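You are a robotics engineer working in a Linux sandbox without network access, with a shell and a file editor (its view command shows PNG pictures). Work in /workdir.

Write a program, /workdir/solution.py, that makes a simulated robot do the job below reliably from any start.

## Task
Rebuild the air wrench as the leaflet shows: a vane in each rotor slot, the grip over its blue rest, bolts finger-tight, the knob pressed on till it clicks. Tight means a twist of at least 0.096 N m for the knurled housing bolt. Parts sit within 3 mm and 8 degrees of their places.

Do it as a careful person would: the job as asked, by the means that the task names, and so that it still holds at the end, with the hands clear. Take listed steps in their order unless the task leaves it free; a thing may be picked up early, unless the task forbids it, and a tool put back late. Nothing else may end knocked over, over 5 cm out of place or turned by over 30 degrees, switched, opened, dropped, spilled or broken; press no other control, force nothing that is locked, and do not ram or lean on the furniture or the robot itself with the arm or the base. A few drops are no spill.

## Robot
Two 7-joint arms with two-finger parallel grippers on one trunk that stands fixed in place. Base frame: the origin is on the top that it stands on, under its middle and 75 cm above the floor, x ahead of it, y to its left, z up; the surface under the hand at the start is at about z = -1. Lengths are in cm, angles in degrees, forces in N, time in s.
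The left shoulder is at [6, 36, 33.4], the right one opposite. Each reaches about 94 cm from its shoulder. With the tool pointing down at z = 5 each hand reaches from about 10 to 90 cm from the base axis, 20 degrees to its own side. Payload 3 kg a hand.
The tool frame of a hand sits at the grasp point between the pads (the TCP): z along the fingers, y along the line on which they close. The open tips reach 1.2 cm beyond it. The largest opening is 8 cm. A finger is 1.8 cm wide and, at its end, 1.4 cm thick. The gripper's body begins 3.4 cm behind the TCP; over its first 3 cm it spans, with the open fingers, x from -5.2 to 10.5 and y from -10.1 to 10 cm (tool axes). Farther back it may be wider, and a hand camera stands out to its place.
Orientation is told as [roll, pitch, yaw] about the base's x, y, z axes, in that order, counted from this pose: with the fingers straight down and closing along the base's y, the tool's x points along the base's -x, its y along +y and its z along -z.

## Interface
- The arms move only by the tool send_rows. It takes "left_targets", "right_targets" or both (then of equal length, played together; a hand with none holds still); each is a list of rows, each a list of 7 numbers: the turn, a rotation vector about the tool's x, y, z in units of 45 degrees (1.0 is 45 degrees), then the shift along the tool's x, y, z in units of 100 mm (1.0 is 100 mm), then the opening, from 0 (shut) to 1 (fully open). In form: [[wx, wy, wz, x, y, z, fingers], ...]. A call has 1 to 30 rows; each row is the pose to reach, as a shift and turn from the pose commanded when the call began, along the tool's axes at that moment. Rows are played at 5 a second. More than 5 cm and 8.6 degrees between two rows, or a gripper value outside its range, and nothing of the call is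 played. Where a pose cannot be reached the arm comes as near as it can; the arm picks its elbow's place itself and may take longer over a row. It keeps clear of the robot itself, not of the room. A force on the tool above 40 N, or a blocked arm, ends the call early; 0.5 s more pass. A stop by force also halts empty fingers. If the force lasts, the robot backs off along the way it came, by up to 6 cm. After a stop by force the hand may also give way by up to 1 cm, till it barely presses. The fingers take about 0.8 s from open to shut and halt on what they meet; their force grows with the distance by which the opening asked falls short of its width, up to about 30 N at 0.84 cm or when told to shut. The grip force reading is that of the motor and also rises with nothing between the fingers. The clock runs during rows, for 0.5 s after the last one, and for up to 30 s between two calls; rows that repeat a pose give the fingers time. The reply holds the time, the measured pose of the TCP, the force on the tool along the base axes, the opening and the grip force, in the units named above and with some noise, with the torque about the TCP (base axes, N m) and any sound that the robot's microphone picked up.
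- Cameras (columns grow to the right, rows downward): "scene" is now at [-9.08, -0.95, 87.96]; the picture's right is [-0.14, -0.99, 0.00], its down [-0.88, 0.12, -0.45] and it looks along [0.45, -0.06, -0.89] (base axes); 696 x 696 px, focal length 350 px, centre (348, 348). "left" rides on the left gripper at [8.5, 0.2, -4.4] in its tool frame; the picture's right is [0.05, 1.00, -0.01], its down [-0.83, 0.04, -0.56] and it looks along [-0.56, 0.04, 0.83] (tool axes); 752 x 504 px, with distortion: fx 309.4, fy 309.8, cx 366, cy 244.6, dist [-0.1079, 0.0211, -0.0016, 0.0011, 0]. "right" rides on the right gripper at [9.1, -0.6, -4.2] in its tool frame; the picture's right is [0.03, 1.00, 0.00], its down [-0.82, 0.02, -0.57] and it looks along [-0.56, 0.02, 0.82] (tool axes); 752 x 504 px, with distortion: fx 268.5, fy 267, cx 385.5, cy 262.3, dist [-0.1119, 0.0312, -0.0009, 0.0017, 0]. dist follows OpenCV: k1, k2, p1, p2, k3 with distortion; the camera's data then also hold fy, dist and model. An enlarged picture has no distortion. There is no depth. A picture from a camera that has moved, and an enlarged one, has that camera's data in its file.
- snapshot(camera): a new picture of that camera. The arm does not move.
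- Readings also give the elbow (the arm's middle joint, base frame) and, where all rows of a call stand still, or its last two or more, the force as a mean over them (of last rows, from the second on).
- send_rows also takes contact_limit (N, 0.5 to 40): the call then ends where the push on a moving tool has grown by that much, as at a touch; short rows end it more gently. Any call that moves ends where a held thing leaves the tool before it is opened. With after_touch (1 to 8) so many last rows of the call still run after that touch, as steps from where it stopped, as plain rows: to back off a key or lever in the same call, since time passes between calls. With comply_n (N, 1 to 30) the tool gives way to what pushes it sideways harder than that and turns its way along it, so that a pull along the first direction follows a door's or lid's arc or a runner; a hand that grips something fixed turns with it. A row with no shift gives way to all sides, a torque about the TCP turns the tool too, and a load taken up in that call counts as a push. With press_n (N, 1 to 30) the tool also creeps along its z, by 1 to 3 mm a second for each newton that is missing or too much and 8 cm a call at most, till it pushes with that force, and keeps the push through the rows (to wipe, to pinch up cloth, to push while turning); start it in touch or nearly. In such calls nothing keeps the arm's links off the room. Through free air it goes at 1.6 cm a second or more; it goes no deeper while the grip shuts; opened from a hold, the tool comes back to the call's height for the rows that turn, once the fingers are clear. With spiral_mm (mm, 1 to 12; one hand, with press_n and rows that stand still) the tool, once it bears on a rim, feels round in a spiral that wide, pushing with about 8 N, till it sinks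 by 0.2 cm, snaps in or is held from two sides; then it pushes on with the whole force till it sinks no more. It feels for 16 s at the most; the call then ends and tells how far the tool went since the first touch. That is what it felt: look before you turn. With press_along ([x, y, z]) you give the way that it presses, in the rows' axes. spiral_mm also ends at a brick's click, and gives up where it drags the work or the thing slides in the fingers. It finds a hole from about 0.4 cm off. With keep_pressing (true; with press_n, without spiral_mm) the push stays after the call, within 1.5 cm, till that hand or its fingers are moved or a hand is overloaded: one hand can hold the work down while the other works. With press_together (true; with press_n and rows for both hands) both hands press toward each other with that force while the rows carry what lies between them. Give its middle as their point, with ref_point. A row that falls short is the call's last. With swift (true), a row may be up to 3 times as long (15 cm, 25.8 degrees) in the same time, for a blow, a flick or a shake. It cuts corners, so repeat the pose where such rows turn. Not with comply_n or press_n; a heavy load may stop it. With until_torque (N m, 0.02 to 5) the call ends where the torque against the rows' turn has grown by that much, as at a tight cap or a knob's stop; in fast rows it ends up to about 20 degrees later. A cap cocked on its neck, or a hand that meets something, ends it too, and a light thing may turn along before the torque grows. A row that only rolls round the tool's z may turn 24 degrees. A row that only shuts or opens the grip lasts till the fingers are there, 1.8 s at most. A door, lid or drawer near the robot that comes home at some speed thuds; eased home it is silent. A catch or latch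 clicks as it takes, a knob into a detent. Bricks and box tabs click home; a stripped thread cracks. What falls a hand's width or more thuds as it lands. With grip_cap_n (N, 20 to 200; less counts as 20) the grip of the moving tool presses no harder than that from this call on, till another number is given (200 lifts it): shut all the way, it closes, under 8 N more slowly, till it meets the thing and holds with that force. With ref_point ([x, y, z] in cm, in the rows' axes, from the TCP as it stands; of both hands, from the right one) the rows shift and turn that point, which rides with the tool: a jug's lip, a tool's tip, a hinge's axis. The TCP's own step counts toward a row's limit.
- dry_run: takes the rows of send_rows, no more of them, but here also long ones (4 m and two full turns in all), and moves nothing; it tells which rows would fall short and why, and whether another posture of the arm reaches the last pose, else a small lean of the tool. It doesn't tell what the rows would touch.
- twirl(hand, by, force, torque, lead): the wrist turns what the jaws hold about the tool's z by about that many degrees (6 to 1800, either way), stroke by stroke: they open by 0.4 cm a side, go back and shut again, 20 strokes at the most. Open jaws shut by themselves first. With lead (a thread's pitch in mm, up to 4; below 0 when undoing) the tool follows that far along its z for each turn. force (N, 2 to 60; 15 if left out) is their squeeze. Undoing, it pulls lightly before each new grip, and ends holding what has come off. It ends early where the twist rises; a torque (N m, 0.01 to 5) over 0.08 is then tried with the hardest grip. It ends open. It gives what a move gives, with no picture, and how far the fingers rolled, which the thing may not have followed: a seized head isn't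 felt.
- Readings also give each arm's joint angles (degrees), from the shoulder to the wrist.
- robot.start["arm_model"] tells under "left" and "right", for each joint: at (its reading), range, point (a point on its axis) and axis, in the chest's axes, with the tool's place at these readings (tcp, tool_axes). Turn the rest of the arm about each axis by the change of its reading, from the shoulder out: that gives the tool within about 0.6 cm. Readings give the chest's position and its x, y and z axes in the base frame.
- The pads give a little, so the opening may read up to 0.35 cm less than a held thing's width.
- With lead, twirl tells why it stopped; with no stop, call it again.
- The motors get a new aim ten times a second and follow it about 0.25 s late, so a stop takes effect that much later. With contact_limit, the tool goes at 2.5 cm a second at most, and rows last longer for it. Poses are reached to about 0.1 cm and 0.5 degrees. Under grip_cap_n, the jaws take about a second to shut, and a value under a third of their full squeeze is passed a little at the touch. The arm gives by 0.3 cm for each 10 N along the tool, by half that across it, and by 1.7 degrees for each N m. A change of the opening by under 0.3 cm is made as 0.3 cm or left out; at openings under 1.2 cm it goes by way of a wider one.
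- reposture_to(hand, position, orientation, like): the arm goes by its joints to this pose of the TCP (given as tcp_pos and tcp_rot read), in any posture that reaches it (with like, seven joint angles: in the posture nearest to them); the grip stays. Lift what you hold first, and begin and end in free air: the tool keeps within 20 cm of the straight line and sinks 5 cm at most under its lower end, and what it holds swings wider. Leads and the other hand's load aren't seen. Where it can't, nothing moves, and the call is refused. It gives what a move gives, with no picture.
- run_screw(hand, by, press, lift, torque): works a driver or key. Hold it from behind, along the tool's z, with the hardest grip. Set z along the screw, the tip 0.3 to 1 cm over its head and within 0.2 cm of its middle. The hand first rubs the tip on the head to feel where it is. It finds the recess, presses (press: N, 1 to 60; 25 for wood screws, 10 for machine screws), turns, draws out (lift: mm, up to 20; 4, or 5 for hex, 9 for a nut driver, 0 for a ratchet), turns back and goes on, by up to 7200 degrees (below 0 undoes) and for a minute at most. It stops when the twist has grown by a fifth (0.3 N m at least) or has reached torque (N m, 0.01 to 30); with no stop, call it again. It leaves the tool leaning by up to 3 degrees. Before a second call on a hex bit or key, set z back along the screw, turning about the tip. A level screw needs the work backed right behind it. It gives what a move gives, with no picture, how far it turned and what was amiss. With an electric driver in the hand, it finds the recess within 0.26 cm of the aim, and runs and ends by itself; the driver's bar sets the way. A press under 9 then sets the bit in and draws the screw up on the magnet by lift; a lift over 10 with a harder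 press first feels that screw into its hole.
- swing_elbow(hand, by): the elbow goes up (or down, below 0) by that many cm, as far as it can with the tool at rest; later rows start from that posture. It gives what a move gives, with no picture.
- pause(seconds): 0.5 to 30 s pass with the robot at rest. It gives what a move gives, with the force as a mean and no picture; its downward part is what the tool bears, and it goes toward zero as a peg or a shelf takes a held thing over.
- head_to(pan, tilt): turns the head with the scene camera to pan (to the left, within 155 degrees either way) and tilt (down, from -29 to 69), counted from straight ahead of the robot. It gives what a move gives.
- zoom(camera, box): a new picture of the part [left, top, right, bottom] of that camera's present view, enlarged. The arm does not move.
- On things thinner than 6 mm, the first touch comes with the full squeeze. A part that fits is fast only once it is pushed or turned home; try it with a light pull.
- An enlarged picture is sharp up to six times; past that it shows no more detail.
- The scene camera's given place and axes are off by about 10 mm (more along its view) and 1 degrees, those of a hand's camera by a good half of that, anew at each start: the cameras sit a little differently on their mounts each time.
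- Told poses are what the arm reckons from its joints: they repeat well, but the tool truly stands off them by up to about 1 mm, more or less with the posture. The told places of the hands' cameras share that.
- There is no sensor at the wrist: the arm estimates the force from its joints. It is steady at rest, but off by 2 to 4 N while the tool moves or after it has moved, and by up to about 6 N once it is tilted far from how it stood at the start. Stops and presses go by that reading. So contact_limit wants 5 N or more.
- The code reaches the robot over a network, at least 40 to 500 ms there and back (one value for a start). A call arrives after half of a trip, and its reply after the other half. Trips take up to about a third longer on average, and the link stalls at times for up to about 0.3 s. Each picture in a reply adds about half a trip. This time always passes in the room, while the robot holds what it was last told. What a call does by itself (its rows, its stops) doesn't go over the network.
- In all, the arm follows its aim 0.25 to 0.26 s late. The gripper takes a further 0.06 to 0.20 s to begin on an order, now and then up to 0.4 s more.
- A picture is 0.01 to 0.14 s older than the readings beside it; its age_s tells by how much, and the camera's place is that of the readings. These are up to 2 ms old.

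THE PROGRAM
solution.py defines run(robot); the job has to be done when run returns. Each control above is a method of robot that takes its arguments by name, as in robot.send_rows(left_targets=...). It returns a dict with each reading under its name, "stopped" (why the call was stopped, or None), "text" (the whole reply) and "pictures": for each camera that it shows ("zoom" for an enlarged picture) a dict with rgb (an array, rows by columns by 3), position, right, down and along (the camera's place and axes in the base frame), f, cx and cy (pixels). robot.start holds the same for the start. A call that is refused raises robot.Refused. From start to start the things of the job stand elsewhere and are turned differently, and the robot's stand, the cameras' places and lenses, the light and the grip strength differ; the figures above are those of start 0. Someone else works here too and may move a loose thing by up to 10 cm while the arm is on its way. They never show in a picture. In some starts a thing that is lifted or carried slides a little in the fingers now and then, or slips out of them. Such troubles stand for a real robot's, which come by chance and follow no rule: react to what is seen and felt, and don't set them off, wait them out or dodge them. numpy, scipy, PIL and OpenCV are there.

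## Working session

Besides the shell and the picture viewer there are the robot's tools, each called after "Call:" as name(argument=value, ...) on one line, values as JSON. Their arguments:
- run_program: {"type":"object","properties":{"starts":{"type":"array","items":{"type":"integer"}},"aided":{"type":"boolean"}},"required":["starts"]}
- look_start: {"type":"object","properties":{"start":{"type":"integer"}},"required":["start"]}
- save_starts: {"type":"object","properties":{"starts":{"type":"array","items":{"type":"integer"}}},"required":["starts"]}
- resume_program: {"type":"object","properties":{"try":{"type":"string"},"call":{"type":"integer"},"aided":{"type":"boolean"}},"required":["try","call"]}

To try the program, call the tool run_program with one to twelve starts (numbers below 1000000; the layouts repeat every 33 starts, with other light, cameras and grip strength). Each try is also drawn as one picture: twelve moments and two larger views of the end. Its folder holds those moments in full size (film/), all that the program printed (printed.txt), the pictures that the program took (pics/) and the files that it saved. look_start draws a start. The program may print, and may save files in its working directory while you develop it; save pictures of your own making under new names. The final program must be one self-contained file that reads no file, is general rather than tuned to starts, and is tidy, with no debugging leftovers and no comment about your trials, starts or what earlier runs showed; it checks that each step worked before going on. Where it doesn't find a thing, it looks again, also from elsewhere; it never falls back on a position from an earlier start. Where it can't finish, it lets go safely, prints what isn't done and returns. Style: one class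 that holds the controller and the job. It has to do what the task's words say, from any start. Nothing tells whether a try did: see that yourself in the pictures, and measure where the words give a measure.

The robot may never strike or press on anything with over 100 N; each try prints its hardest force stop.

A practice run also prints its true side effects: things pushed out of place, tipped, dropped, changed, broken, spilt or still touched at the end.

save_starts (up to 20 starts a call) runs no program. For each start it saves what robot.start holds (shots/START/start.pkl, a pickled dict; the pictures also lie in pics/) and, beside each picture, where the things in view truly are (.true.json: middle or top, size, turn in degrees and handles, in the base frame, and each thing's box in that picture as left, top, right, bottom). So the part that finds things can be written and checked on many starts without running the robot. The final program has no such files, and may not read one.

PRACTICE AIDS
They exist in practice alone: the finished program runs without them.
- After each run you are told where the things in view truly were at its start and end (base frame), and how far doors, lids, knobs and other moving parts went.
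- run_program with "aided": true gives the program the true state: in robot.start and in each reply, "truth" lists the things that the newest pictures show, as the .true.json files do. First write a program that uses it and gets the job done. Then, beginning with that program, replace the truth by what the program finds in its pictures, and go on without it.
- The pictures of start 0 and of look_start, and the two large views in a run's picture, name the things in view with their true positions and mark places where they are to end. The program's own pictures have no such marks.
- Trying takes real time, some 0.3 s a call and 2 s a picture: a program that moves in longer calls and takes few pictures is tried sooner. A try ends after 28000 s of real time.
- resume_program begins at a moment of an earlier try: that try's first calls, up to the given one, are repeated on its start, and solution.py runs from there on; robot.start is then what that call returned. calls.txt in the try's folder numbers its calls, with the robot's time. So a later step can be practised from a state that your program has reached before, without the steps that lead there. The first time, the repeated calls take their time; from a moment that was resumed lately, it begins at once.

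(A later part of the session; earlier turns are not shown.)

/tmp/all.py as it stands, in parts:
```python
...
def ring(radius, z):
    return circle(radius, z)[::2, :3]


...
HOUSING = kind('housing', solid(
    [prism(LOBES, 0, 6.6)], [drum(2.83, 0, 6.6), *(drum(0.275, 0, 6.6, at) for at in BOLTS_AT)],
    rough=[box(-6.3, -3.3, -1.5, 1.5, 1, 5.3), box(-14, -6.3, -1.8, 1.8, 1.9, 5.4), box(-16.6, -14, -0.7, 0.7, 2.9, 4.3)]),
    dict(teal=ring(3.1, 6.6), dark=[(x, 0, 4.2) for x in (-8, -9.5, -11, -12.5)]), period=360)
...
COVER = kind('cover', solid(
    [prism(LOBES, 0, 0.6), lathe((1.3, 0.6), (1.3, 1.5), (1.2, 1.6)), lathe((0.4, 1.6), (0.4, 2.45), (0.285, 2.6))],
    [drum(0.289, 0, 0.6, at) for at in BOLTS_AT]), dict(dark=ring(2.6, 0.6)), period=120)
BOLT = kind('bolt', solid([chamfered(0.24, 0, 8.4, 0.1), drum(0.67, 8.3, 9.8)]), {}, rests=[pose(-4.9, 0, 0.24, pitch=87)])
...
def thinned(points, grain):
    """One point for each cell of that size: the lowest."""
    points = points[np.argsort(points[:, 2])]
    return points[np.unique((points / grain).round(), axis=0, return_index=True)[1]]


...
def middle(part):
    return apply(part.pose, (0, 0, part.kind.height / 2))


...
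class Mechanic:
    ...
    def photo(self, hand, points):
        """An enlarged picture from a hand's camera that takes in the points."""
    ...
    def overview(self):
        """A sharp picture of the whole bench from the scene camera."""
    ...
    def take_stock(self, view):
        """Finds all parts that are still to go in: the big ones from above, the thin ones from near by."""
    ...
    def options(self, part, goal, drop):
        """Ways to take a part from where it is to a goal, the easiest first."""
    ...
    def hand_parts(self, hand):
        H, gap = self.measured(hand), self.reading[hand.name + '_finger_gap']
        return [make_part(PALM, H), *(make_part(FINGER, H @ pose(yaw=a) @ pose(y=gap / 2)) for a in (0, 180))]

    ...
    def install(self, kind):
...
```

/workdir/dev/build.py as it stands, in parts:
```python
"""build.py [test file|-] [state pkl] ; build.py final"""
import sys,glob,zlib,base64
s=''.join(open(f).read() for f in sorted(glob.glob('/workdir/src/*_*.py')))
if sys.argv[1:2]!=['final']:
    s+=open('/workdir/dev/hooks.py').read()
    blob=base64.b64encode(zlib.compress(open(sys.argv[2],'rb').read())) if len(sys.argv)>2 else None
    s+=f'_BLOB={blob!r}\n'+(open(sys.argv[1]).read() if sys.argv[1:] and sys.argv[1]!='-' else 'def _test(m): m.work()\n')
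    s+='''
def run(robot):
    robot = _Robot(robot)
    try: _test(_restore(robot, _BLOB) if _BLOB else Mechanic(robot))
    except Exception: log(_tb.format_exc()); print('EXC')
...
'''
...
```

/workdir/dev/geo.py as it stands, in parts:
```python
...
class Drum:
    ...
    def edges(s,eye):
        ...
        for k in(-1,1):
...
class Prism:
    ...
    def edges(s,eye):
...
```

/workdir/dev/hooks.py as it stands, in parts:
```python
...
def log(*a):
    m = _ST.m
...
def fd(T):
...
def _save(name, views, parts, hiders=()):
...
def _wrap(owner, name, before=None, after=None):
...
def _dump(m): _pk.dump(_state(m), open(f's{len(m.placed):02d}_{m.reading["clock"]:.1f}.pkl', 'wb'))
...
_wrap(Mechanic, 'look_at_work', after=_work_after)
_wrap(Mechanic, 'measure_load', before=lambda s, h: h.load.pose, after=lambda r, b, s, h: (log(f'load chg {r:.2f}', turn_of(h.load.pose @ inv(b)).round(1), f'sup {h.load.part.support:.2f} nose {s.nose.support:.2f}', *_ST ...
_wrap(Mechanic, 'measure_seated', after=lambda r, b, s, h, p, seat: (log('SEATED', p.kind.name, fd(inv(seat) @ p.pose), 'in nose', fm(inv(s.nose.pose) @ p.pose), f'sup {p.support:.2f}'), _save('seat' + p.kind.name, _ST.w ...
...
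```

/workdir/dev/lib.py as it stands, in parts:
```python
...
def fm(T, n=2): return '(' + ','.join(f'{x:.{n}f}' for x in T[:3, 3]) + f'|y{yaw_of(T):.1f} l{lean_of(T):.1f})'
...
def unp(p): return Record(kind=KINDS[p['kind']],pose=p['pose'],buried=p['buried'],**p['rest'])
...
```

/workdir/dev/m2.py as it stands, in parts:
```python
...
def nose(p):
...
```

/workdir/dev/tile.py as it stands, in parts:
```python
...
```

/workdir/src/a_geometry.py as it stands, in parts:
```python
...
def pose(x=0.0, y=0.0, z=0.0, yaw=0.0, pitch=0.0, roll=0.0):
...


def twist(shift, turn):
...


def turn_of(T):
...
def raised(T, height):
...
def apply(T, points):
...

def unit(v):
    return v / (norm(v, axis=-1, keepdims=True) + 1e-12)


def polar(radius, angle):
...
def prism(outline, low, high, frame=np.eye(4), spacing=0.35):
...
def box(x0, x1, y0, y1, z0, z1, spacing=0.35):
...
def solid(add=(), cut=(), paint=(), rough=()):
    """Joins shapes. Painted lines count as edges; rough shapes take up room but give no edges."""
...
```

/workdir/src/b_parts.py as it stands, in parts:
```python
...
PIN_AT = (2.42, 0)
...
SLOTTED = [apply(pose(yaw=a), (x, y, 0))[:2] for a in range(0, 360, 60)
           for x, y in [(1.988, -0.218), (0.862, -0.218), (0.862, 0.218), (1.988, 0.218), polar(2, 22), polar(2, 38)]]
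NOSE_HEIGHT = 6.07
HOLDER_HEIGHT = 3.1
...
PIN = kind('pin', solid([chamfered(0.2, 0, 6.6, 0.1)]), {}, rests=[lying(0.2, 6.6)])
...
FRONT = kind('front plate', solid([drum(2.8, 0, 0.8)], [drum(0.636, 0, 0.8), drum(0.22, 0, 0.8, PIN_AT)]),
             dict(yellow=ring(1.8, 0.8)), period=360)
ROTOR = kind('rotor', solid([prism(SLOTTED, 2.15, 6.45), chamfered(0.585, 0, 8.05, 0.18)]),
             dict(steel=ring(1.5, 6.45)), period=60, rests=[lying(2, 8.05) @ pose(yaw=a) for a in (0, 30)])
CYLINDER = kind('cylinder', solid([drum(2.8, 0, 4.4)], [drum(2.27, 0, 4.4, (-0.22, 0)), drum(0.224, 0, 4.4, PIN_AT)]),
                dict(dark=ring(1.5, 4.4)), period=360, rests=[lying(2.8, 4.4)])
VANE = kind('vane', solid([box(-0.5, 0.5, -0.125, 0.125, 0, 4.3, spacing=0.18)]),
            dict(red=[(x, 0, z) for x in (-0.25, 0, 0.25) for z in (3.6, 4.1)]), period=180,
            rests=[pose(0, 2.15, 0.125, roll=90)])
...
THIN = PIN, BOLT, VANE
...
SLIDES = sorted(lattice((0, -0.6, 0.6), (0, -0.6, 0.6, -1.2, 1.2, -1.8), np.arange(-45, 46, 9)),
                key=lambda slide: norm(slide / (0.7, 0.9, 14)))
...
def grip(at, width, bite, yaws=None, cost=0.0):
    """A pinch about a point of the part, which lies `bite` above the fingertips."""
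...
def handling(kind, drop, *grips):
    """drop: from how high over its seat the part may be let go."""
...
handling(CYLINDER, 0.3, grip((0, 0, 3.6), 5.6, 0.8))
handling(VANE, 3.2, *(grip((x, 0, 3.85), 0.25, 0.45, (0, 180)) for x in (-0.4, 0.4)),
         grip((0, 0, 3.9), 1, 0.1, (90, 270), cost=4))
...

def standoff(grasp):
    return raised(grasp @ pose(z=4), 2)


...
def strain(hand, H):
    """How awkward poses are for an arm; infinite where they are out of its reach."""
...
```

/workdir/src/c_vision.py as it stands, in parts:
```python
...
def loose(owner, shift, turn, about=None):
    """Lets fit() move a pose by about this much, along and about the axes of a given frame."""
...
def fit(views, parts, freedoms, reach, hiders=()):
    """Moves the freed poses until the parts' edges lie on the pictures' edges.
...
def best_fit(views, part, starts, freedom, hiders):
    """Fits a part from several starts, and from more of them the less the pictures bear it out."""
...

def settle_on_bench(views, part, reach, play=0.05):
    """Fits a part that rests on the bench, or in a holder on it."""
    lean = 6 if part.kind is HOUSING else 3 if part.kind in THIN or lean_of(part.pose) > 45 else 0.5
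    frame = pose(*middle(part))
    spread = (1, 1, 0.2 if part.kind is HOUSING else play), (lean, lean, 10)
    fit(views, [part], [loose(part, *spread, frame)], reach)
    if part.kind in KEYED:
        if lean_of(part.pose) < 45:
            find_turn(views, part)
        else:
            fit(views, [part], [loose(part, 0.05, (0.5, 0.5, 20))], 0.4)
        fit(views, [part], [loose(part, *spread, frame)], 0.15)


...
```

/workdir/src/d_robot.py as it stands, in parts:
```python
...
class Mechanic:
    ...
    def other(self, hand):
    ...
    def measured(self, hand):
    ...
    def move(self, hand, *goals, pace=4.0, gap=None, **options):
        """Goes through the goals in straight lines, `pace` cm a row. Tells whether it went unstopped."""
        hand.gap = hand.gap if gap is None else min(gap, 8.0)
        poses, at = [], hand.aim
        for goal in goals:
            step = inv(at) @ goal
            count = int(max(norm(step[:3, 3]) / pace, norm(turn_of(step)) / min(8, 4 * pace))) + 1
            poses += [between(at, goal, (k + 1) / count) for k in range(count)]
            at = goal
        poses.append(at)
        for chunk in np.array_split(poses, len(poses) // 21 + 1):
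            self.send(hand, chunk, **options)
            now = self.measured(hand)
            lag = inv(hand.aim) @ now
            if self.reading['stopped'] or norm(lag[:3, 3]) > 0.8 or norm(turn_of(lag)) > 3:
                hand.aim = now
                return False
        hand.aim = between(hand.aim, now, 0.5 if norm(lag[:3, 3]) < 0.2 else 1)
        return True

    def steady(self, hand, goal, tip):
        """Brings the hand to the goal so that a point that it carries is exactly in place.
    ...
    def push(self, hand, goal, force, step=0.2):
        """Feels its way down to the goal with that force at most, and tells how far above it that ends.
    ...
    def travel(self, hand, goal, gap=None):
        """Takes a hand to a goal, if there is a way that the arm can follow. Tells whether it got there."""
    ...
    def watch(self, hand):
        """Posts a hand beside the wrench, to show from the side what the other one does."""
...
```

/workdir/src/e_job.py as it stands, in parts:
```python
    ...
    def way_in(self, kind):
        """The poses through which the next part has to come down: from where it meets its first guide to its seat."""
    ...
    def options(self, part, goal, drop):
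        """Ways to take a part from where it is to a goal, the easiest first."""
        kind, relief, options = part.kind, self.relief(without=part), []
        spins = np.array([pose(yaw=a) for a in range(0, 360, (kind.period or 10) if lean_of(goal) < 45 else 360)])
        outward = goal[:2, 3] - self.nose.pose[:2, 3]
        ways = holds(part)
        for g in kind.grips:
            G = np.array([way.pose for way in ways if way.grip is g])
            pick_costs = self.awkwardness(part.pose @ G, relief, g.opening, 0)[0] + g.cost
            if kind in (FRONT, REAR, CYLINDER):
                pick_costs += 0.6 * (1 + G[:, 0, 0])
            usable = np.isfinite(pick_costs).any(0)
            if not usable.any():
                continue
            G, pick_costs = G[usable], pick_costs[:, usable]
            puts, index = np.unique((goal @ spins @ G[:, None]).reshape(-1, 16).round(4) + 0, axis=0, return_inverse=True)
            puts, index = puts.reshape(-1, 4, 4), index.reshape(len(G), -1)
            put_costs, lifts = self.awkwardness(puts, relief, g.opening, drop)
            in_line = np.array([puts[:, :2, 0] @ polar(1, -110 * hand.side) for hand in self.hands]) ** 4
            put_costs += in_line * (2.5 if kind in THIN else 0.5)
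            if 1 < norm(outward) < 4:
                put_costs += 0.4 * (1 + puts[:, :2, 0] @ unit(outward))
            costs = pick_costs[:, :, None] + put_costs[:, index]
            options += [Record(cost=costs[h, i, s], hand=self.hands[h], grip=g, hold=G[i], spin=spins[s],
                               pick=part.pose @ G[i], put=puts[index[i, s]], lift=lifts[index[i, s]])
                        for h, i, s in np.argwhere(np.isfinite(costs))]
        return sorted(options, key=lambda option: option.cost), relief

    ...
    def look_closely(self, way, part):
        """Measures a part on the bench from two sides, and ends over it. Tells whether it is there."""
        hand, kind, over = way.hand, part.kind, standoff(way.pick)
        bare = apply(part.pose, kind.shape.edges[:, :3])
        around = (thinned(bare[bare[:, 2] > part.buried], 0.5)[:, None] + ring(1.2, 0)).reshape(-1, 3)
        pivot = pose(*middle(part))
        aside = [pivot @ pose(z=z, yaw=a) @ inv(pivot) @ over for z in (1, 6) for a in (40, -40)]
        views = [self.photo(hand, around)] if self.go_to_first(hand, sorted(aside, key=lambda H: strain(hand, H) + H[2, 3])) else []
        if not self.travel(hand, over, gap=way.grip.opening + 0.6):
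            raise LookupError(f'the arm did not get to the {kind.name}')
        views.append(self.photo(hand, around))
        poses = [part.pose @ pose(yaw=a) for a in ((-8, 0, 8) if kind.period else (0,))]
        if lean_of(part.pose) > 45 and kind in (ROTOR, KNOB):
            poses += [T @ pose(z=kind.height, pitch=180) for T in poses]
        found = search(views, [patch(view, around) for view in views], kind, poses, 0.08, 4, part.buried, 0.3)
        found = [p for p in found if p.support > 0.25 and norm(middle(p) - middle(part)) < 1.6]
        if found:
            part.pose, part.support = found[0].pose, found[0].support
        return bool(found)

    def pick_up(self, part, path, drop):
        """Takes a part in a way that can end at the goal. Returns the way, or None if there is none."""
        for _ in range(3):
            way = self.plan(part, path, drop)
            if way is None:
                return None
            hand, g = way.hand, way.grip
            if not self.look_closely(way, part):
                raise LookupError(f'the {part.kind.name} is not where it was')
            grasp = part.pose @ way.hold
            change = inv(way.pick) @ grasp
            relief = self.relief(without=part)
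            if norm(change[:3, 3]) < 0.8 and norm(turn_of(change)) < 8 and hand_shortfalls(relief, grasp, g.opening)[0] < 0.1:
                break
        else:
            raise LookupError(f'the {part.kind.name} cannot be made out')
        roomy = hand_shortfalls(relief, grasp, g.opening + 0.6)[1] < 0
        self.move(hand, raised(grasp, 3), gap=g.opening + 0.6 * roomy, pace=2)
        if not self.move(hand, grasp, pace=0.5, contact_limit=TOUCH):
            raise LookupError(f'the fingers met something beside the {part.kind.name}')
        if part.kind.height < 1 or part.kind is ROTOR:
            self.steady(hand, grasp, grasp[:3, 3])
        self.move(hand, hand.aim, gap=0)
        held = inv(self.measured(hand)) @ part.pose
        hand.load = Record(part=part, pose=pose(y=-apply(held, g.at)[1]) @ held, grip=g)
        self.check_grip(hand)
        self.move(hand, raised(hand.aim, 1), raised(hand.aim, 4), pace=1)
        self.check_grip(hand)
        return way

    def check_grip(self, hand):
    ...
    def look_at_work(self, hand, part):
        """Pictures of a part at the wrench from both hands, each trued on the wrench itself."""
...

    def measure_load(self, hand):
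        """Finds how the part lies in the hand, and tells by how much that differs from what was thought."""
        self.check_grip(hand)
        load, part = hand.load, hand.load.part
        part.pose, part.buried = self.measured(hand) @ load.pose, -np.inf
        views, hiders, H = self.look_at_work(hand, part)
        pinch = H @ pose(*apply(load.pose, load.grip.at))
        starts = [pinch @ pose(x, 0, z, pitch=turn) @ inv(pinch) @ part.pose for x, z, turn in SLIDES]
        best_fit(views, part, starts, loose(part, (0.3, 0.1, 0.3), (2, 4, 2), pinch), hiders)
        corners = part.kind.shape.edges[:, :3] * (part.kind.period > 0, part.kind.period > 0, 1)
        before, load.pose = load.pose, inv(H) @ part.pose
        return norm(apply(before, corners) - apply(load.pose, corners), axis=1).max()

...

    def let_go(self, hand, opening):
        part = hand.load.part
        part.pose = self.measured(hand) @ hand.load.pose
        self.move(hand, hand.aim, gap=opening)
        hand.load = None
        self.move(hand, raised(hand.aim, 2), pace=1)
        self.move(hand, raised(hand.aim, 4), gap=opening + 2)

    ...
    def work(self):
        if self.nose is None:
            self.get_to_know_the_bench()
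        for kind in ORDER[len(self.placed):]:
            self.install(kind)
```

View /workdir/pics/t.png

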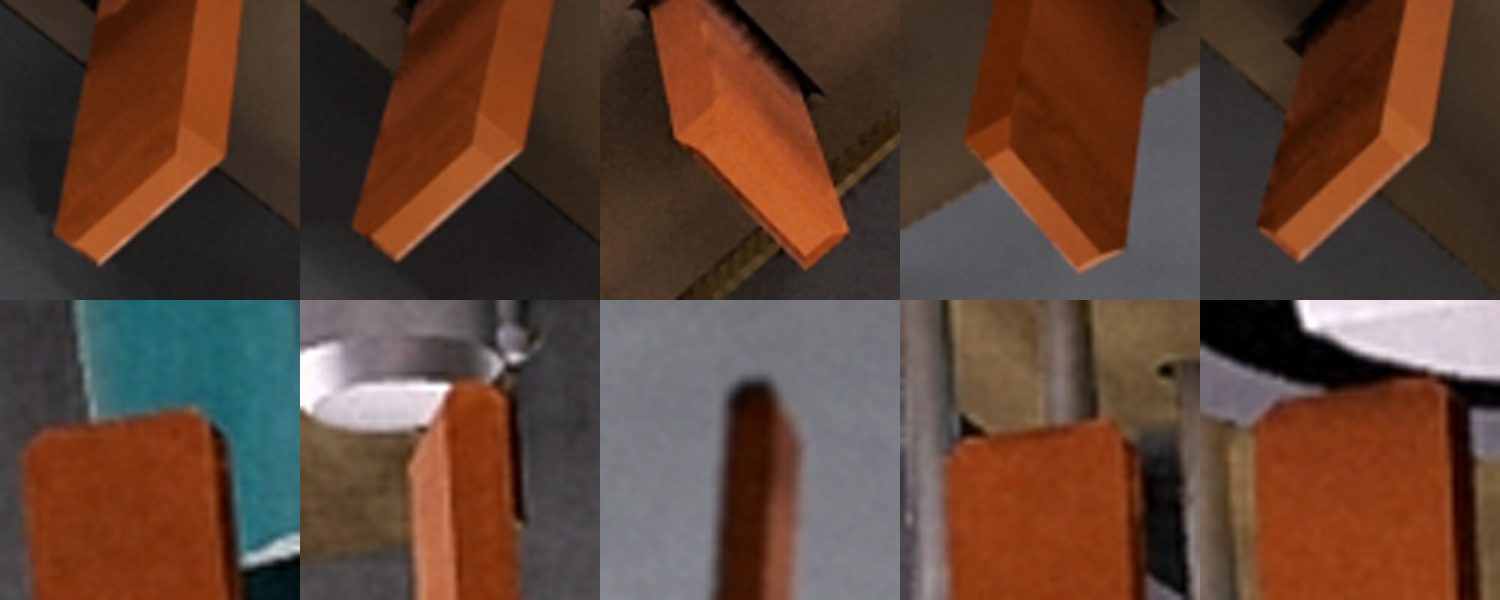

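```bash
cd /workdir; python3 - <<'E'
def sub(p,*pairs):
    s=open(p).read()
    for a,b in zip(pairs[::2],pairs[1::2]):
        assert s.count(a)==1,(a,s.count(a)); s=s.replace(a,b)
    open(p,'w').write(s)
open('dev/ed.py','w').write('''def sub(p,*pairs):
    p='/workdir/'+{'a':'src/a_geometry.py','b':'src/b_parts.py','c':'src/c_vision.py','d':'src/d_robot.py','e':'src/e_job.py','h':'dev/hooks.py'}[p]
    s=open(p).read()
    for a,b in zip(pairs[::2],pairs[1::2]):
        if isinstance(a,tuple):
            assert s.count(a[0])==1,(a,s.count(a[0])); i=s.index(a[0]); j=s.index(a[1],i) if a[1] else len(s); s=s[:i]+b+s[j:]
        else:
            assert s.count(a)==1,(a,s.count(a)); s=s.replace(a,b)
    open(p,'w').write(s)
''')
import sys; sys.path.insert(0,'dev')
from ed import sub
sub('b',"[(1.988, -0.218), (0.862, -0.218), (0.862, 0.218), (1.988, 0.218), polar(2, 22), polar(2, 38)]","[(1.984, -0.25), (0.862, -0.25), (0.862, 0.25), (1.984, 0.25), polar(2, 22), polar(2, 38)]",
"prism(SLOTTED, 2.15, 6.45)","prism(SLOTTED, 2.15, 6.45, spacing=0.25)",
"solid([box(-0.5, 0.5, -0.125, 0.125, 0, 4.3, spacing=0.18)])","solid([prism(BLADE, -0.125, 0.125, pose(roll=90), spacing=0.16)])",
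"NOSE_HEIGHT = 6.07","BLADE = [(0.4, 0), (0.5, 0.1), (0.5, 4.2), (0.4, 4.3), (-0.4, 4.3), (-0.5, 4.2), (-0.5, 0.1), (-0.4, 0)]\nNOSE_HEIGHT = 6.07",
"def standoff(grasp):",'''def squared(held, g):
    """How a part comes to lie in the hand as the flat pads close on it."""
    across = held[:3, :3] @ pose(yaw=g.yaws[0])[:3, 1] if g.yaws else unit((0, 1, 0) - held[1, 2] * held[:3, 2])
    pinch = apply(held, g.at)
    return twist(pinch * (1, 0, 1), np.degrees(np.cross(across, (0, np.sign(across[1]), 0)))) @ pose(*-pinch) @ held


def standoff(grasp):''')
sub('a',"def unit(v):",'''def miss(T, goal, point):
    """How far sideways a point that rides on T is from where it would be at the goal; turns count too."""
    off = T @ inv(goal)
    return max(norm((apply(off, point) - point)[:2]), norm(turn_of(off)) / 14)


def unit(v):''')
s=open('src/c_vision.py').read()
import re
s=re.sub(r'\bmiss\b','gaps',s); open('src/c_vision.py','w').write(s)
sub('d',"""            now = self.measured(hand)
            if norm((apply(now @ inv(goal), tip) - tip)[:2]) < allowed and norm(turn_of(now @ inv(goal))) < 14 * allowed:
""","""            if miss(self.measured(hand), goal, tip) < allowed:
""")
sub('e',"""        held = inv(self.measured(hand)) @ part.pose
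        hand.load = Record(part=part, pose=pose(y=-apply(held, g.at)[1]) @ held, grip=g)
""","""        hand.load = Record(part=part, pose=squared(inv(self.measured(hand)) @ part.pose, g), grip=g)
""",
("            in_line = np.array","            if 1 < norm(outward)"),"",
("    def measure_load","    def let_go"),'''    def measure_load(self, hand, afresh=False):
        """Finds how the part lies in the hand, and tells whether it has stayed as it was."""
        self.check_grip(hand)
        load, part = hand.load, hand.load.part
        part.pose, part.buried = self.measured(hand) @ load.pose, -np.inf
        views, hiders, H = self.look_at_work(hand, part)
        part.pose, pinch = H @ load.pose, H @ pose(*apply(load.pose, load.grip.at))
        starts = [pinch @ pose(x, 0, z, pitch=turn) @ inv(pinch) @ part.pose for x, z, turn in SLIDES]
        free = loose(part, (0.3, 0.1, 0.3), (1, 4, 0) if part.kind is VANE else (2, 4, 2), pinch)
        fit(views, [part], [loose(part, 0.012, 0.1, pinch)], 0.1, hiders)
        unmoved, support = part.pose, part.support
        best_fit(views, part, starts, free, hiders)
        corners = part.kind.shape.edges[:, :3] * (part.kind.period > 0, part.kind.period > 0, 1)
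        slid = part.support > support + 0.06 and norm(apply(unmoved, corners) - apply(part.pose, corners), axis=1).max() > 0.15
        if not slid and not afresh:
            part.pose, part.support = unmoved, support
        load.pose = inv(H) @ part.pose
        return not slid

    def show(self, hand, H):
        """Brings a part over the wrench and measures it. A thin one is turned so that the cameras see it from two sides."""
        pivot = pose(*(H @ hand.load.pose)[:3, 3])
        poses = [pivot @ pose(yaw=a) @ inv(pivot) @ H for a in ((0, 25, -25, 50, -50) if hand.load.part.kind in THIN else (0,))]
        poses.sort(key=lambda T: strain(hand, T) + 8 * (T[:2, 0] @ polar(1, 110 * hand.side)) ** 4 + norm(T - H) / 2)
        if not any(self.travel(hand, T) for T in poses):
            raise LookupError(f'the arm did not get to the wrench with the {hand.load.part.kind.name}')
        self.watch(self.other(hand))
        self.measure_load(hand, afresh=True)

    def insert(self, way):
        """Lines the part up over its guide, lowers it by touch and lets it go."""
        hand, kind = way.hand, way.hand.load.part.kind

        def hand_at(stage, height=0.0):
            return raised(self.way_in(kind)[stage], height) @ way.spin @ inv(hand.load.pose)

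        def level(goal):
            return raised(hand.aim, goal[2, 3] - hand.aim[2, 3])

        def line_up(offset):
            for allowed in (0.04, 0.06, 0.09):
                tip = apply(self.way_in(kind)[0], (*PIN_AT, 0) if kind in (FRONT, CYLINDER) else (0, 0, 0))
                self.steady(hand, offset @ hand_at(0, 0.4), tip)
                if not self.measure_load(hand):
                    return False
                if miss(self.measured(hand), offset @ hand_at(0, 0.4), tip) < allowed:
                    break
            return True

        def lower():
            end = hand_at(-1, way.lift)
            entered = max(hand_at(0, -0.4), end, key=lambda H: H[2, 3])
            if self.push(hand, level(entered), 10 if kind is PIN else 4, 0.15) > 0.25 or entered is end or not self.measure_load(hand):
                return
            end = hand_at(-1, way.lift)
            for goal in [hand_at(stage) for stage in range(1, len(self.way_in(kind)) - 1)] + [end]:
                if end[2, 3] <= goal[2, 3] and self.push(hand, goal, 25 if kind is PIN else 7, 0.3) > 0.2:
                    return

        for offset in [np.eye(4)] * 2 + [pose(*polar(0.07, a)) for a in (0, 180, 90, 270)]:
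            self.show(hand, hand_at(0, 2.5))
            if norm(turn_of(inv(hand.aim) @ hand_at(0))) > 5:
                self.move(hand, hand_at(0, 2.5))
            if line_up(offset):
                lower()
            self.check_grip(hand)
            if self.measured(hand)[2, 3] < hand_at(-1, max(kind.drop, way.lift + 0.3))[2, 3]:
                return self.let_go(hand, way.grip.opening)
            self.move(hand, level(hand_at(0, 1)), pace=0.5)
        raise RuntimeError(f'the {kind.name} does not go in')

''')
sub('h',"before=lambda s, h: h.load.pose, after=lambda r, b, s, h: (log(f'load chg {r:.2f}', turn_of(h.load.pose @ inv(b)).round(1),","before=lambda s, h, **k: h.load.pose, after=lambda r, b, s, h, **k: (log('show' if k else 'load', 'ok' if r else 'SLID', fd(inv(b) @ h.load.pose),",
"f'sup {h.load.part.support:.2f} nose {s.nose.support:.2f}', *_ST.shift)","f'sup {h.load.part.support:.2f}')")
sub('b',"handling(VANE, 3.2,","handling(VANE, 2.8,")
E
cd dev; ls ../runs/019_start3/s*.pkl; python3 build.py - ../runs/019_start3/s09*.pkl
```

```text
../runs/019_start3/s05_510.9.pkl
../runs/019_start3/s06_575.1.pkl
../runs/019_start3/s07_638.4.pkl
../runs/019_start3/s08_699.3.pkl
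../runs/019_start3/s09_787.9.pkl
1501 lines
```

Call:
resume_program(try="019_start3", call=562)

```text
start 3: the program ran to its end; ended at 957 s after 118 calls; force stops 0; side effects: none; picture: runs/020_start3/film.png
truly, at the start (base frame, cm): motor bearing middle [29.0, 23.2, -0.4], turned -46.0 degrees; brass front plate middle [28.6, 36.6, -0.4], turned 57.0 degrees; slotted rotor middle [27.6, -1.1, 3.3], turned -30.0 degrees; dark motor cylinder middle [41.3, 24.5, 1.4], turned 147.0 degrees; silver rear plate middle [46.2, -14.3, 0.0], turned 74.0 degrees; motor bearing middle [10.2, 15.5, -0.4], turned -30.0 degrees; teal wrench housing middle [31.7, -24.3, 2.0], turned 93.0 degrees; black back cover middle [44.7, 8.9, 0.5], turned 72.0 degrees; knurled housing bolt middle [22.2, -17.4, 4.1], turned -93.0 degrees; knurled housing bolt middle [22.0, -21.4, 4.1], turned -93.0 degrees; knurled housing bolt middle [21.8, -25.4, 4.1], turned -93.0 degrees; red power knob middle [42.1, 53.9, 0.0], turned -165.0 degrees; leaflet middle [61.9, 16.2, 12.1], turned -88.0 degrees
truly, at the end (base frame, cm): dowel pin middle [34.0, 3.3, 7.5], turned -128.0 degrees; brass front plate middle [34.2, 5.7, 5.4], turned -93.0 degrees; slotted rotor middle [34.2, 5.7, 7.7], turned -32.0 degrees; dark motor cylinder middle [33.9, 5.7, 8.0], turned -89.0 degrees; rotor vane middle [34.8, 4.5, 8.0], turned 118.0 degrees; rotor vane middle [33.4, 4.5, 8.0], turned 57.0 degrees; rotor vane middle [32.5, 5.8, 8.0], turned 177.0 degrees; rotor vane middle [33.4, 7.1, 8.0], turned -61.0 degrees; rotor vane middle [35.1, 7.2, 8.0], turned 58.0 degrees; silver rear plate middle [44.1, -7.9, 0.0], turned 72.0 degrees; motor bearing middle [10.2, 15.5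, -0.4], turned -30.0 degrees; teal wrench housing middle [31.7, -24.3, 2.0], turned 93.0 degrees; black back cover middle [44.7, 8.9, 0.5], turned 72.0 degrees; knurled housing bolt middle [22.2, -17.4, 4.1], turned -93.0 degrees; knurled housing bolt middle [22.0, -21.4, 4.1], turned -93.0 degrees; knurled housing bolt middle [21.8, -25.4, 4.1], turned -93.0 degrees
EXC
```

```bash
cd /workdir; dev/lg 020_start3 200
```

```text
[563 790s] ===== vane 9 wall 349
[568 797s] plan vane (22.66,18.41,-0.17|y177.3 l1.0) right cost 4.4 w0.25 pick (22.4,18.5,4.4|y-2.8 l10.3) put (33.1,4.2,10.4|y56.2 l10.0) lift 1.61
[574 806s] close True (22.84,18.43,-0.30|y177.2 l1.8) chg (-0.18,-0.04,-0.12|-0.0,1.8,-0.1) sup 0.40
[585 824s] show SLID (0.10,-0.08,0.20|-0.8,-1.5,-0.2) sup 0.58
[591 833s] load ok (0.00,0.02,-0.00|0.0,-0.0,-0.0) sup 0.42
[597 841s]   push 4N left -0.03: 5.15/0 4.47/1 xy [ 1.27 -0.72] F [-0.  3. -3.]
[599 841s] load ok (-0.00,-0.02,-0.00|-0.0,0.0,0.0) sup 0.38
[610 857s]   push 7N left 0.10: 4.12/-1 2.22/3 2.21/5 2.21/8 2.22/0 xy [ 1.27 -0.72] F [0. 3. 6.]
[610 857s] let go at (1.27,-0.72,2.22|y-29.7 l0.3) F [-0.3, 2.5, 0.4]
[615 861s] SEATED vane (-0.08,-0.14,0.00|-2.5,0.3,0.5) in nose (1.16,-0.84,0.50|y-29.4 l2.5) sup 0.42
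[615 861s] ===== vane 10 wall 430
[620 870s] plan vane (22.85,21.93,-0.17|y-2.9 l0.5) right cost 5.2 w0.25 pick (22.6,22.0,4.4|y-3.0 l10.0) put (34.9,4.2,10.4|y117.2 l10.0) lift 1.61
[626 880s] close True (23.00,21.94,-0.27|y-2.7 l1.6) chg (0.14,0.01,-0.10|-0.2,-1.4,0.3) sup 0.43
[638 902s] show SLID (-0.14,-0.00,0.15|0.0,1.2,-0.0) sup 0.59
[644 910s] load ok (0.00,0.01,0.00|0.1,0.0,0.0) sup 0.47
[650 918s]   push 4N left -0.05: 5.13/-0 4.45/0 xy [1.15 0.78] F [ 2.  2. -1.]
[652 918s] load ok (0.01,0.00,0.00|0.0,0.0,0.0) sup 0.46
[663 932s]   push 7N left 0.11: 4.14/-0 2.23/3 2.22/6 2.21/8 2.23/0 xy [1.12 0.77] F [-0. -0. 10.]
[663 932s] let go at (1.12,0.77,2.23|y-149.7 l0.2) F [-0.7, 0.2, 2.1]
[668 936s] SEATED vane (-0.11,0.13,-0.02|1.4,0.7,-1.1) in nose (1.04,0.80,0.48|y29.3 l1.6) sup 0.46
[668 936s] ===== rear plate 11 wall 532
[670 936s] plan rear plate (46.20,-14.19,-0.72|y73.6 l0.1) right cost 0.8 w3.7 pick (46.2,-14.2,1.4|y-26.4 l0.1) put (34.1,5.7,12.4|y165.5 l0.0) lift 0.00
[677 950s] close True (46.12,-14.28,-0.80|y73.7 l0.1) chg (-0.10,0.05,-0.08|0.0,0.1,0.1) sup 0.40
LookupError: the rear plate is not in the fingers

[680 957s] END wall 546 cpu 17
```

```bash
cd /workdir/dev
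python3 - <<'E'
from ed import sub
sub('e',"""        self.move(hand, raised(grasp, 3), gap=g.opening + 0.6 * roomy, pace=2)
""","""        self.move(hand, raised(grasp, 2.5), gap=g.opening + 0.6 * roomy, pace=2)
        if not self.still_there(hand, part):
            raise LookupError(f'the {part.kind.name} has been moved')
""",
"    def pick_up(self",'''    def still_there(self, hand, part):
        seen = Record(**vars(part))
        fit([self.photo(hand, surroundings(part))], [seen], [loose(seen, (0.2, 0.2, 0), 0, pose(*middle(part)))], 0.3,
            self.hand_parts(hand))
        return seen.support > 0.2 and norm(middle(seen) - middle(part)) < 0.3

    def pick_up(self''',
"""        bare = apply(part.pose, kind.shape.edges[:, :3])
        around = (thinned(bare[bare[:, 2] > part.buried], 0.5)[:, None] + ring(1.2, 0)).reshape(-1, 3)
        pivot = pose(*middle(part))
""","""        around, pivot = surroundings(part), pose(*middle(part))
""",
"""            end = hand_at(-1, way.lift)
            entered""","""            end = hand_at(-1, lift)
            entered""",
"""            end = hand_at(-1, way.lift)
            for goal""","""            end = hand_at(-1, lift)
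            for goal""",
"        hand, kind = way.hand, way.hand.load.part.kind\n","        hand, kind = way.hand, way.hand.load.part.kind\n        lift = way.lift + 0.3 * (kind is VANE)\n",
"max(kind.drop, way.lift + 0.3)","max(kind.drop, lift + 0.3)",
"""            self.install(kind)
""","""            for attempt in range(3):
                try:
                    self.install(kind)
                    break
                except LookupError as trouble:
                    self.recover(trouble)
            else:
                raise RuntimeError(f'the {kind.name} could not be put in')

    def recover(self, trouble):
        for hand in self.hands:
            if hand.post is None:
                self.move(hand, hand.aim, gap=hand.load.grip.opening if hand.load else None)
                hand.load = None
                self.move(hand, raised(hand.aim, 5), pace=1)
        self.take_stock(self.overview())
""")
sub('c',"def settle_on_bench",'''def surroundings(part):
    """Points around what shows of a part."""
    points = apply(part.pose, part.kind.shape.edges[:, :3])
    return (thinned(points[points[:, 2] > part.buried], 0.5)[:, None] + ring(1.2, 0)).reshape(-1, 3)


def settle_on_bench''')
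sub('h',"#MORE","""_wrap(Mechanic, 'recover', before=lambda s, t, *a: log('RECOVER', t))
_wrap(None, 'fit', after=lambda r, b, views, parts, *a: setattr(_ST, 'fitted', parts))
_wrap(Mechanic, 'still_there', after=lambda r, b, s, h, p: (log('still', r, fd(inv(p.pose) @ _ST.fitted[0].pose), f'sup {_ST.fitted[0].support:.2f}'), _save('still' + p.kind.name, _ST.views[-1:], _ST.fitted)))
#MORE""")
E
python3 build.py - ../runs/020_start3/s11*.pkl
```

```text
1532 lines
```

Call:
resume_program(try="020_start3", call=668)

```text
start 3: the program ran to its end; ended at 1120 s after 128 calls; force stops 0; side effects: none; picture: runs/021_start3/film.png
truly, at the start (base frame, cm): motor bearing middle [29.0, 23.2, -0.4], turned -46.0 degrees; brass front plate middle [28.6, 36.6, -0.4], turned 57.0 degrees; slotted rotor middle [27.6, -1.1, 3.3], turned -30.0 degrees; dark motor cylinder middle [41.3, 24.5, 1.4], turned 147.0 degrees; silver rear plate middle [46.2, -14.3, 0.0], turned 74.0 degrees; motor bearing middle [10.2, 15.5, -0.4], turned -30.0 degrees; teal wrench housing middle [31.7, -24.3, 2.0], turned 93.0 degrees; black back cover middle [44.7, 8.9, 0.5], turned 72.0 degrees; knurled housing bolt middle [22.2, -17.4, 4.1], turned -93.0 degrees; knurled housing bolt middle [22.0, -21.4, 4.1], turned -93.0 degrees; knurled housing bolt middle [21.8, -25.4, 4.1], turned -93.0 degrees; red power knob middle [42.1, 53.9, 0.0], turned -165.0 degrees; leaflet middle [61.9, 16.2, 12.1], turned -88.0 degrees
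truly, at the end (base frame, cm): dowel pin middle [34.0, 3.3, 7.5], turned -128.0 degrees; brass front plate middle [34.2, 5.7, 5.4], turned -93.0 degrees; slotted rotor middle [34.2, 5.7, 7.7], turned -32.0 degrees; dark motor cylinder middle [33.9, 5.7, 8.0], turned -89.0 degrees; rotor vane middle [34.8, 4.5, 8.0], turned 118.0 degrees; rotor vane middle [33.4, 4.5, 8.0], turned 57.0 degrees; silver rear plate middle [34.1, 5.7, 11.0], turned -94.0 degrees; motor bearing middle [34.2, 5.8, 11.4], turned -4.0 degrees; teal wrench housing middle [31.7, -24.3, 2.0], turned 93.0 degrees; black back cover middle [44.7, 8.9, 0.5], turned 72.0 degrees; knurled housing bolt middle [22.2, -17.4, 4.1], turned -93.0 degrees; knurled housing bolt middle [22.0, -21.4, 4.1], turned -93.0 degrees; knurled housing bolt middle [21.8, -25.4, 4.1], turned -93.0 degrees; red power knob middle [42.1, 53.9, 0.0], turned -165.0 degrees; leaflet middle [61.9, 16.2, 12.1], turned -88.0 degrees
EXC
```

```bash
cd /workdir; dev/lg 021_start3 200
```

```text
[669 938s] ===== rear plate 11 wall 179
[671 938s] plan rear plate (46.20,-14.19,-0.72|y73.6 l0.1) right cost 0.8 w3.7 pick (46.2,-14.2,1.4|y-26.4 l0.1) put (34.1,5.7,12.4|y165.5 l0.0) lift 0.00
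[678 950s] close True (46.14,-14.25,-0.78|y73.8 l0.1) chg (-0.08,0.05,-0.06|0.1,0.1,0.2) sup 0.41
[680 953s] still False (-0.03,0.10,-0.00|0.0,-0.0,0.0) sup 0.07
[680 953s] RECOVER the rear plate has been moved
[696 970s] find_parts 5 None hou(31.6,-17.6,-0.5|y92.7 l9.2)0.76 cov(44.6,8.5,-0.7|y72.6 l0.1)0.40 rea(44.1,-7.8,-0.7|y71.8 l0.2)0.67 bea(10.3,15.4,-0.7|y-0.0 l0.1)0.60 kno(42.0,53.8,-0.7|y-0.0 l0.1)0
[696 970s] ===== rear plate 11 wall 210
[698 970s] plan rear plate (44.09,-7.82,-0.71|y71.8 l0.2) right cost 1.0 w3.7 pick (44.1,-7.8,1.4|y-18.2 l0.2) put (34.1,5.7,12.4|y175.5 l0.0) lift 0.00
[705 990s] close True (44.03,-7.88,-0.79|y71.9 l0.2) chg (-0.08,0.04,-0.07|0.3,0.1,0.2) sup 0.68
[707 993s] still True (-0.00,-0.00,0.00|0.0,0.0,0.0) sup 0.64
[718 1016s] show ok (-0.03,0.01,0.02|0.0,0.1,-0.0) sup 0.65
[723 1022s] load ok (0.00,-0.00,-0.01|-0.0,0.0,0.0) sup 0.65
[726 1026s] load ok (0.02,0.00,0.01|-0.0,0.0,0.0) sup 0.65
[731 1034s]   push 4N left 0.04: 6.70/0 6.09/0 xy [-0.05 -0.01] F [ 1.  2. -1.]
[733 1034s] load ok (-0.02,0.00,-0.02|0.0,0.0,-0.0) sup 0.66
[735 1039s]   push 7N left 0.04: 5.75/-0 5.64/1 xy [-0.05  0.02] F [-2.  2. -1.]
[738 1042s]   push 7N left 0.02: 5.31/-0 4.92/1 xy [-0.05  0.03] F [-0.  1. -2.]
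[738 1042s] let go at (-0.05,0.03,4.92|y-1.3 l0.3) F [-0.7, 1.6, -1.4]
[743 1046s] SEATED rear plate (0.01,-0.03,0.00|-0.2,0.0,0.0) in nose (-0.04,-0.01,4.90|y-1.3 l0.2) sup 0.66
[743 1046s] ===== bearing 12 wall 293
[748 1056s] plan bearing (10.27,15.39,-0.71|y-0.0 l0.1) right cost 3.2 w2.8 pick (10.2,15.6,1.0|y110.0 l10.0) put (33.9,5.9,12.8|y135.7 l10.0) lift 0.44
[751 1060s] close True (10.21,15.43,-0.78|y-0.0 l0.0) chg (-0.06,0.04,-0.07|-0.1,0.0,-0.0) sup 0.82
[753 1062s] still True (0.00,0.02,0.00|0.0,0.0,0.0) sup 0.83
[766 1084s] show ok (0.00,-0.03,-0.01|-0.3,-0.2,0.0) sup 0.63
[772 1091s] load ok (-0.00,-0.00,0.01|-0.0,-0.0,-0.0) sup 0.61
[778 1100s]   push 4N left 0.18: 6.78/1 6.32/4 6.32/0 xy [-0.04  0.01] F [-0.  2.  4.]
[778 1100s] let go at (-0.04,0.01,6.32|y118.7 l0.2) F [0.5, 2.9, 1.3]
[793 1118s]   push 25N left 0.85: 7.41/1 7.09/6 6.97/9 6.86/12 6.73/15 6.47/15 6.47/21 6.47/28 6.47/0 xy [-0.01  0.05] F [-5. -2. 29.]
[796 1119s] SEATED bearing (-0.04,0.04,-0.00|-0.0,0.1,-0.0) in nose (-0.07,0.03,5.70|y-1.4 l0.1) sup 0.70
[796 1119s] ===== housing 13 wall 442
[796 1119s] plan housing (31.63,-17.64,-0.53|y92.7 l9.2) NONE
RuntimeError: no way to take the housing

[796 1119s] END wall 442 cpu 27
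```

```bash
cd /workdir/dev; python3 - <<'E'
from ed import sub
sub('b',"handling(HOUSING, 0.2, grip((-4.9, 0, 4.4), 3, 0.9, (180,)), grip((-4.9, 0, 4.4), 3, 0.9, (0,), cost=6))",
"handling(HOUSING, 1.3, grip((-4.9, 0, 4.4), 3, 0.9, (180,)), grip((-3.05, 0, 6.1), 0.72, 0.55, (90, 270)))")
sub('e',"found = [p for p in found if p.support > 0.25 and","found = [p for p in found if p.support > 0.25 and p.supports.min() > 0.15 and")
E
cat >> lib.py <<'E'
def mech(f):
    d=pickle.load(open(glob.glob(f)[0],'rb')); m=Mechanic.__new__(Mechanic)
    m.bench, m.leaflet, m.wood, m.nose = d['bench'], d['leaflet'], d['wood'].astype(float), unp(d['nose'])
    m.spare, m.placed = [unp(p) for p in d['spare']], [unp(p) for p in d['placed']]
    cams = [Record(**c) for c in d['cams']]; m.hands, m.head = cams[:2], cams[2]; return m
def opts(m,part,goal,drop,n=4):
    t=time.time(); o,_=m.options(part,goal,drop); print(part.kind.name,len(o),'options %.1fs'%(time.time()-t))
    for w in o[:n]: print('  ',w.hand.name, f'cost {w.cost:.1f} w{w.grip.width} pick', fm(w.pick, 1), 'put', fm(w.put, 1), f'lift {w.lift:.2f}')
    return o
E
python3 - <<'E'
from lib import *
m=mech('../runs/021_start3/s13*'); p=[p for p in m.spare if p.kind is HOUSING][0]
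opts(m,p,m.way_in(HOUSING)[-1],1.3,6)
E
cat > x4.py <<'E'
def _test(m):
    for k in (HOUSING, COVER, BOLT): m.install(k)
    _dump(m); log('dumped')
E
python3 build.py x4.py ../runs/021_start3/s13*.pkl
```

```text
housing 6 options 0.1s
   left cost 3.8 w0.72 pick (31.8,-21.7,5.6|y-177.3 l9.2) put (34.3,8.7,12.1|y-2.9 l0.0) lift 0.96
   right cost 4.1 w0.72 pick (31.9,-21.7,5.6|y3.5 l13.1) put (34.1,8.7,12.1|y177.1 l10.0) lift 1.10
   left cost 4.3 w0.72 pick (31.9,-21.7,5.6|y-176.5 l13.1) put (34.1,8.7,12.1|y-2.9 l10.0) lift 1.10
   left cost 4.8 w0.72 pick (31.9,-21.7,5.6|y3.5 l13.1) put (34.1,8.7,12.1|y177.1 l10.0) lift 1.10
   right cost 5.0 w0.72 pick (31.9,-21.7,5.6|y-176.5 l13.1) put (34.1,8.7,12.1|y-2.9 l10.0) lift 1.10
   left cost 5.4 w0.72 pick (31.6,-21.7,5.6|y-178.1 l14.0) put (34.4,8.7,12.1|y-2.9 l10.0) lift 1.10
1534 lines
```

Call:
resume_program(try="021_start3", call=796)

```text
start 3: the program ran to its end; ended at 1384 s after 198 calls; force stops 0; side effects: wrench housing is still touched; picture: runs/022_start3/film.png
truly, at the start (base frame, cm): motor bearing middle [29.0, 23.2, -0.4], turned -46.0 degrees; brass front plate middle [28.6, 36.6, -0.4], turned 57.0 degrees; slotted rotor middle [27.6, -1.1, 3.3], turned -30.0 degrees; dark motor cylinder middle [41.3, 24.5, 1.4], turned 147.0 degrees; silver rear plate middle [46.2, -14.3, 0.0], turned 74.0 degrees; motor bearing middle [10.2, 15.5, -0.4], turned -30.0 degrees; teal wrench housing middle [31.7, -24.3, 2.0], turned 93.0 degrees; black back cover middle [44.7, 8.9, 0.5], turned 72.0 degrees; knurled housing bolt middle [22.2, -17.4, 4.1], turned -93.0 degrees; knurled housing bolt middle [22.0, -21.4, 4.1], turned -93.0 degrees; knurled housing bolt middle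 [21.8, -25.4, 4.1], turned -93.0 degrees; red power knob middle [42.1, 53.9, 0.0], turned -165.0 degrees; leaflet middle [61.9, 16.2, 12.1], turned -88.0 degrees
truly, at the end (base frame, cm): brass front plate middle [34.2, 5.7, 5.4], turned -93.0 degrees; slotted rotor middle [34.2, 5.7, 7.7], turned -32.0 degrees; dark motor cylinder middle [34.0, 5.7, 8.0], turned -89.0 degrees; silver rear plate middle [34.1, 5.7, 11.0], turned -94.0 degrees; motor bearing middle [34.2, 5.7, 11.4], turned -3.0 degrees; teal wrench housing middle [34.4, 11.9, 15.4], turned -93.0 degrees; black back cover middle [44.7, 8.9, 0.5], turned 72.0 degrees; knurled housing bolt middle [22.2, -17.4, 4.1], turned -93.0 degrees; knurled housing bolt middle [22.0, -21.4, 4.1], turned -93.0 degrees; knurled housing bolt middle [21.8, -25.4, 4.1], turned -93.0 degrees; red power knob middle [42.1, 53.9, 0.0], turned -165.0 degrees; leaflet middle [61.9, 16.2, 12.1], turned -88.0 degrees
EXC
```

```bash
cd /workdir; dev/lg 022_start3 260
```

```text
[797 1121s] ===== housing 13 wall 228
[802 1129s] plan housing (31.63,-17.64,-0.53|y92.7 l9.2) left cost 3.8 w0.72 pick (31.8,-21.7,5.6|y-177.3 l9.2) put (34.3,8.7,12.1|y-2.9 l0.0) lift 0.96
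[809 1144s] close True (31.40,-17.60,-0.14|y92.4 l9.7) chg (0.12,0.23,0.38|0.7,-0.5,-0.4) sup 0.60
[811 1146s] still True (0.00,-0.01,-0.00|0.0,-0.0,-0.0) sup 0.62
[822 1168s] show ok (0.10,-0.07,-0.03|-0.2,-0.5,-0.5) sup 0.48
[829 1177s] load ok (-0.01,-0.02,-0.01|0.0,0.0,0.0) sup 0.61
[834 1183s] load ok (0.00,0.01,-0.01|-0.0,0.0,0.1) sup 0.59
[839 1192s]   push 4N left 0.01: 6.04/0 5.41/-0 xy [ 0.   -0.01] F [ 0.  0. -6.]
[841 1192s] load ok (0.01,-0.02,-0.00|-0.0,-0.0,-0.0) sup 0.59
[845 1199s]   push 7N left 0.32: 5.12/-0 4.83/8 4.86/1 xy [-0.05  0.04] F [2. 2. 4.]
[850 1204s] show ok (0.07,-0.02,0.09|-0.4,-0.6,-0.0) sup 0.47
[858 1214s] load ok (-0.01,-0.03,-0.04|0.0,0.1,-0.0) sup 0.61
[863 1220s] load ok (-0.01,0.00,-0.02|-0.0,0.0,0.0) sup 0.60
[868 1229s]   push 4N left 0.02: 6.06/0 5.42/-1 xy [-0.02 -0.07] F [-0.  0. -5.]
[870 1229s] load ok (0.00,0.00,-0.01|0.0,0.0,0.1) sup 0.61
[876 1238s]   push 7N left 0.11: 5.13/-0 4.63/5 4.62/8 4.63/0 xy [0.04 0.01] F [-2.  0.  6.]
[878 1240s]   push 7N left 3.66: 4.62/7 4.62/0 xy [-0.    0.05] F [ 1.  1. -4.]
[883 1245s] show ok (0.04,-0.04,0.05|-0.4,-0.2,-0.1) sup 0.48
[888 1252s] load ok (-0.02,-0.01,-0.04|-0.0,0.1,0.0) sup 0.57
[894 1261s]   push 4N left 0.04: 6.04/0 5.45/3 xy [-0.03  0.03] F [ 0.  1. -5.]
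[896 1261s] load ok (-0.00,-0.01,0.00|0.0,-0.1,0.0) sup 0.61
[902 1270s]   push 7N left 0.12: 4.98/-1 4.62/5 4.62/8 4.62/-0 xy [-0.04 -0.06] F [1. 1. 8.]
[905 1273s]   push 7N left 3.59: 4.60/7 4.55/12 4.56/0 xy [-0.06 -0.02] F [ 1.  2. 10.]
[910 1278s] show ok (0.07,-0.09,0.07|-0.9,-0.5,0.1) sup 0.49
[915 1285s] load ok (-0.01,0.01,-0.03|0.0,0.1,0.0) sup 0.60
[920 1293s]   push 4N left 0.04: 6.06/1 5.43/-0 xy [-0.   -0.01] F [-0.  0. -4.]
[922 1293s] load ok (-0.00,-0.00,-0.03|0.0,0.1,-0.0) sup 0.60
[928 1302s]   push 7N left 0.10: 5.13/0 4.62/3 4.62/6 4.60/8 4.60/0 xy [-0.05 -0.01] F [2. 2. 6.]
[931 1306s]   push 7N left 3.61: 4.57/7 4.56/13 4.59/1 xy [-0.05 -0.03] F [ 1.  4. 11.]
[936 1310s] show ok (0.05,-0.05,0.05|-0.6,-0.4,-0.1) sup 0.50
[943 1320s] load ok (-0.02,-0.01,-0.03|0.0,0.1,-0.0) sup 0.60
[948 1326s] load ok (0.01,0.00,-0.01|-0.0,0.0,0.0) sup 0.54
[954 1335s]   push 4N left 0.04: 6.06/-1 5.44/1 xy [-0.07 -0.04] F [ 1.  1. -5.]
[956 1335s] load ok (-0.01,0.00,0.00|0.0,-0.0,0.0) sup 0.61
[962 1344s]   push 7N left 0.11: 5.02/-2 4.62/5 4.61/8 4.63/1 xy [-0.08 -0.  ] F [1. 3. 5.]
[964 1346s]   push 7N left 3.65: 4.61/8 4.63/1 xy [-0.05  0.01] F [ 0.  0. -4.]
[969 1352s] show ok (0.05,-0.04,0.04|-0.3,-0.3,-0.0) sup 0.49
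[974 1358s] load ok (-0.01,-0.00,-0.04|-0.0,0.1,0.0) sup 0.58
[978 1363s] load ok (-0.01,-0.00,-0.00|0.0,0.0,-0.0) sup 0.58
[983 1371s]   push 4N left 0.05: 6.03/-0 5.44/0 xy [ 0.08 -0.04] F [-0.  2. -5.]
[985 1371s] load ok (-0.01,-0.01,-0.00|0.0,0.1,-0.0) sup 0.62
[991 1380s]   push 7N left 0.12: 5.13/-0 4.63/5 4.63/8 4.63/0 xy [ 0.04 -0.04] F [-2. -1.  6.]
[993 1382s]   push 7N left 3.66: 4.62/8 4.63/0 xy [ 0.05 -0.03] F [-2.  2.  6.]
RuntimeError: the housing does not go in

[994 1384s] END wall 832 cpu 46
```

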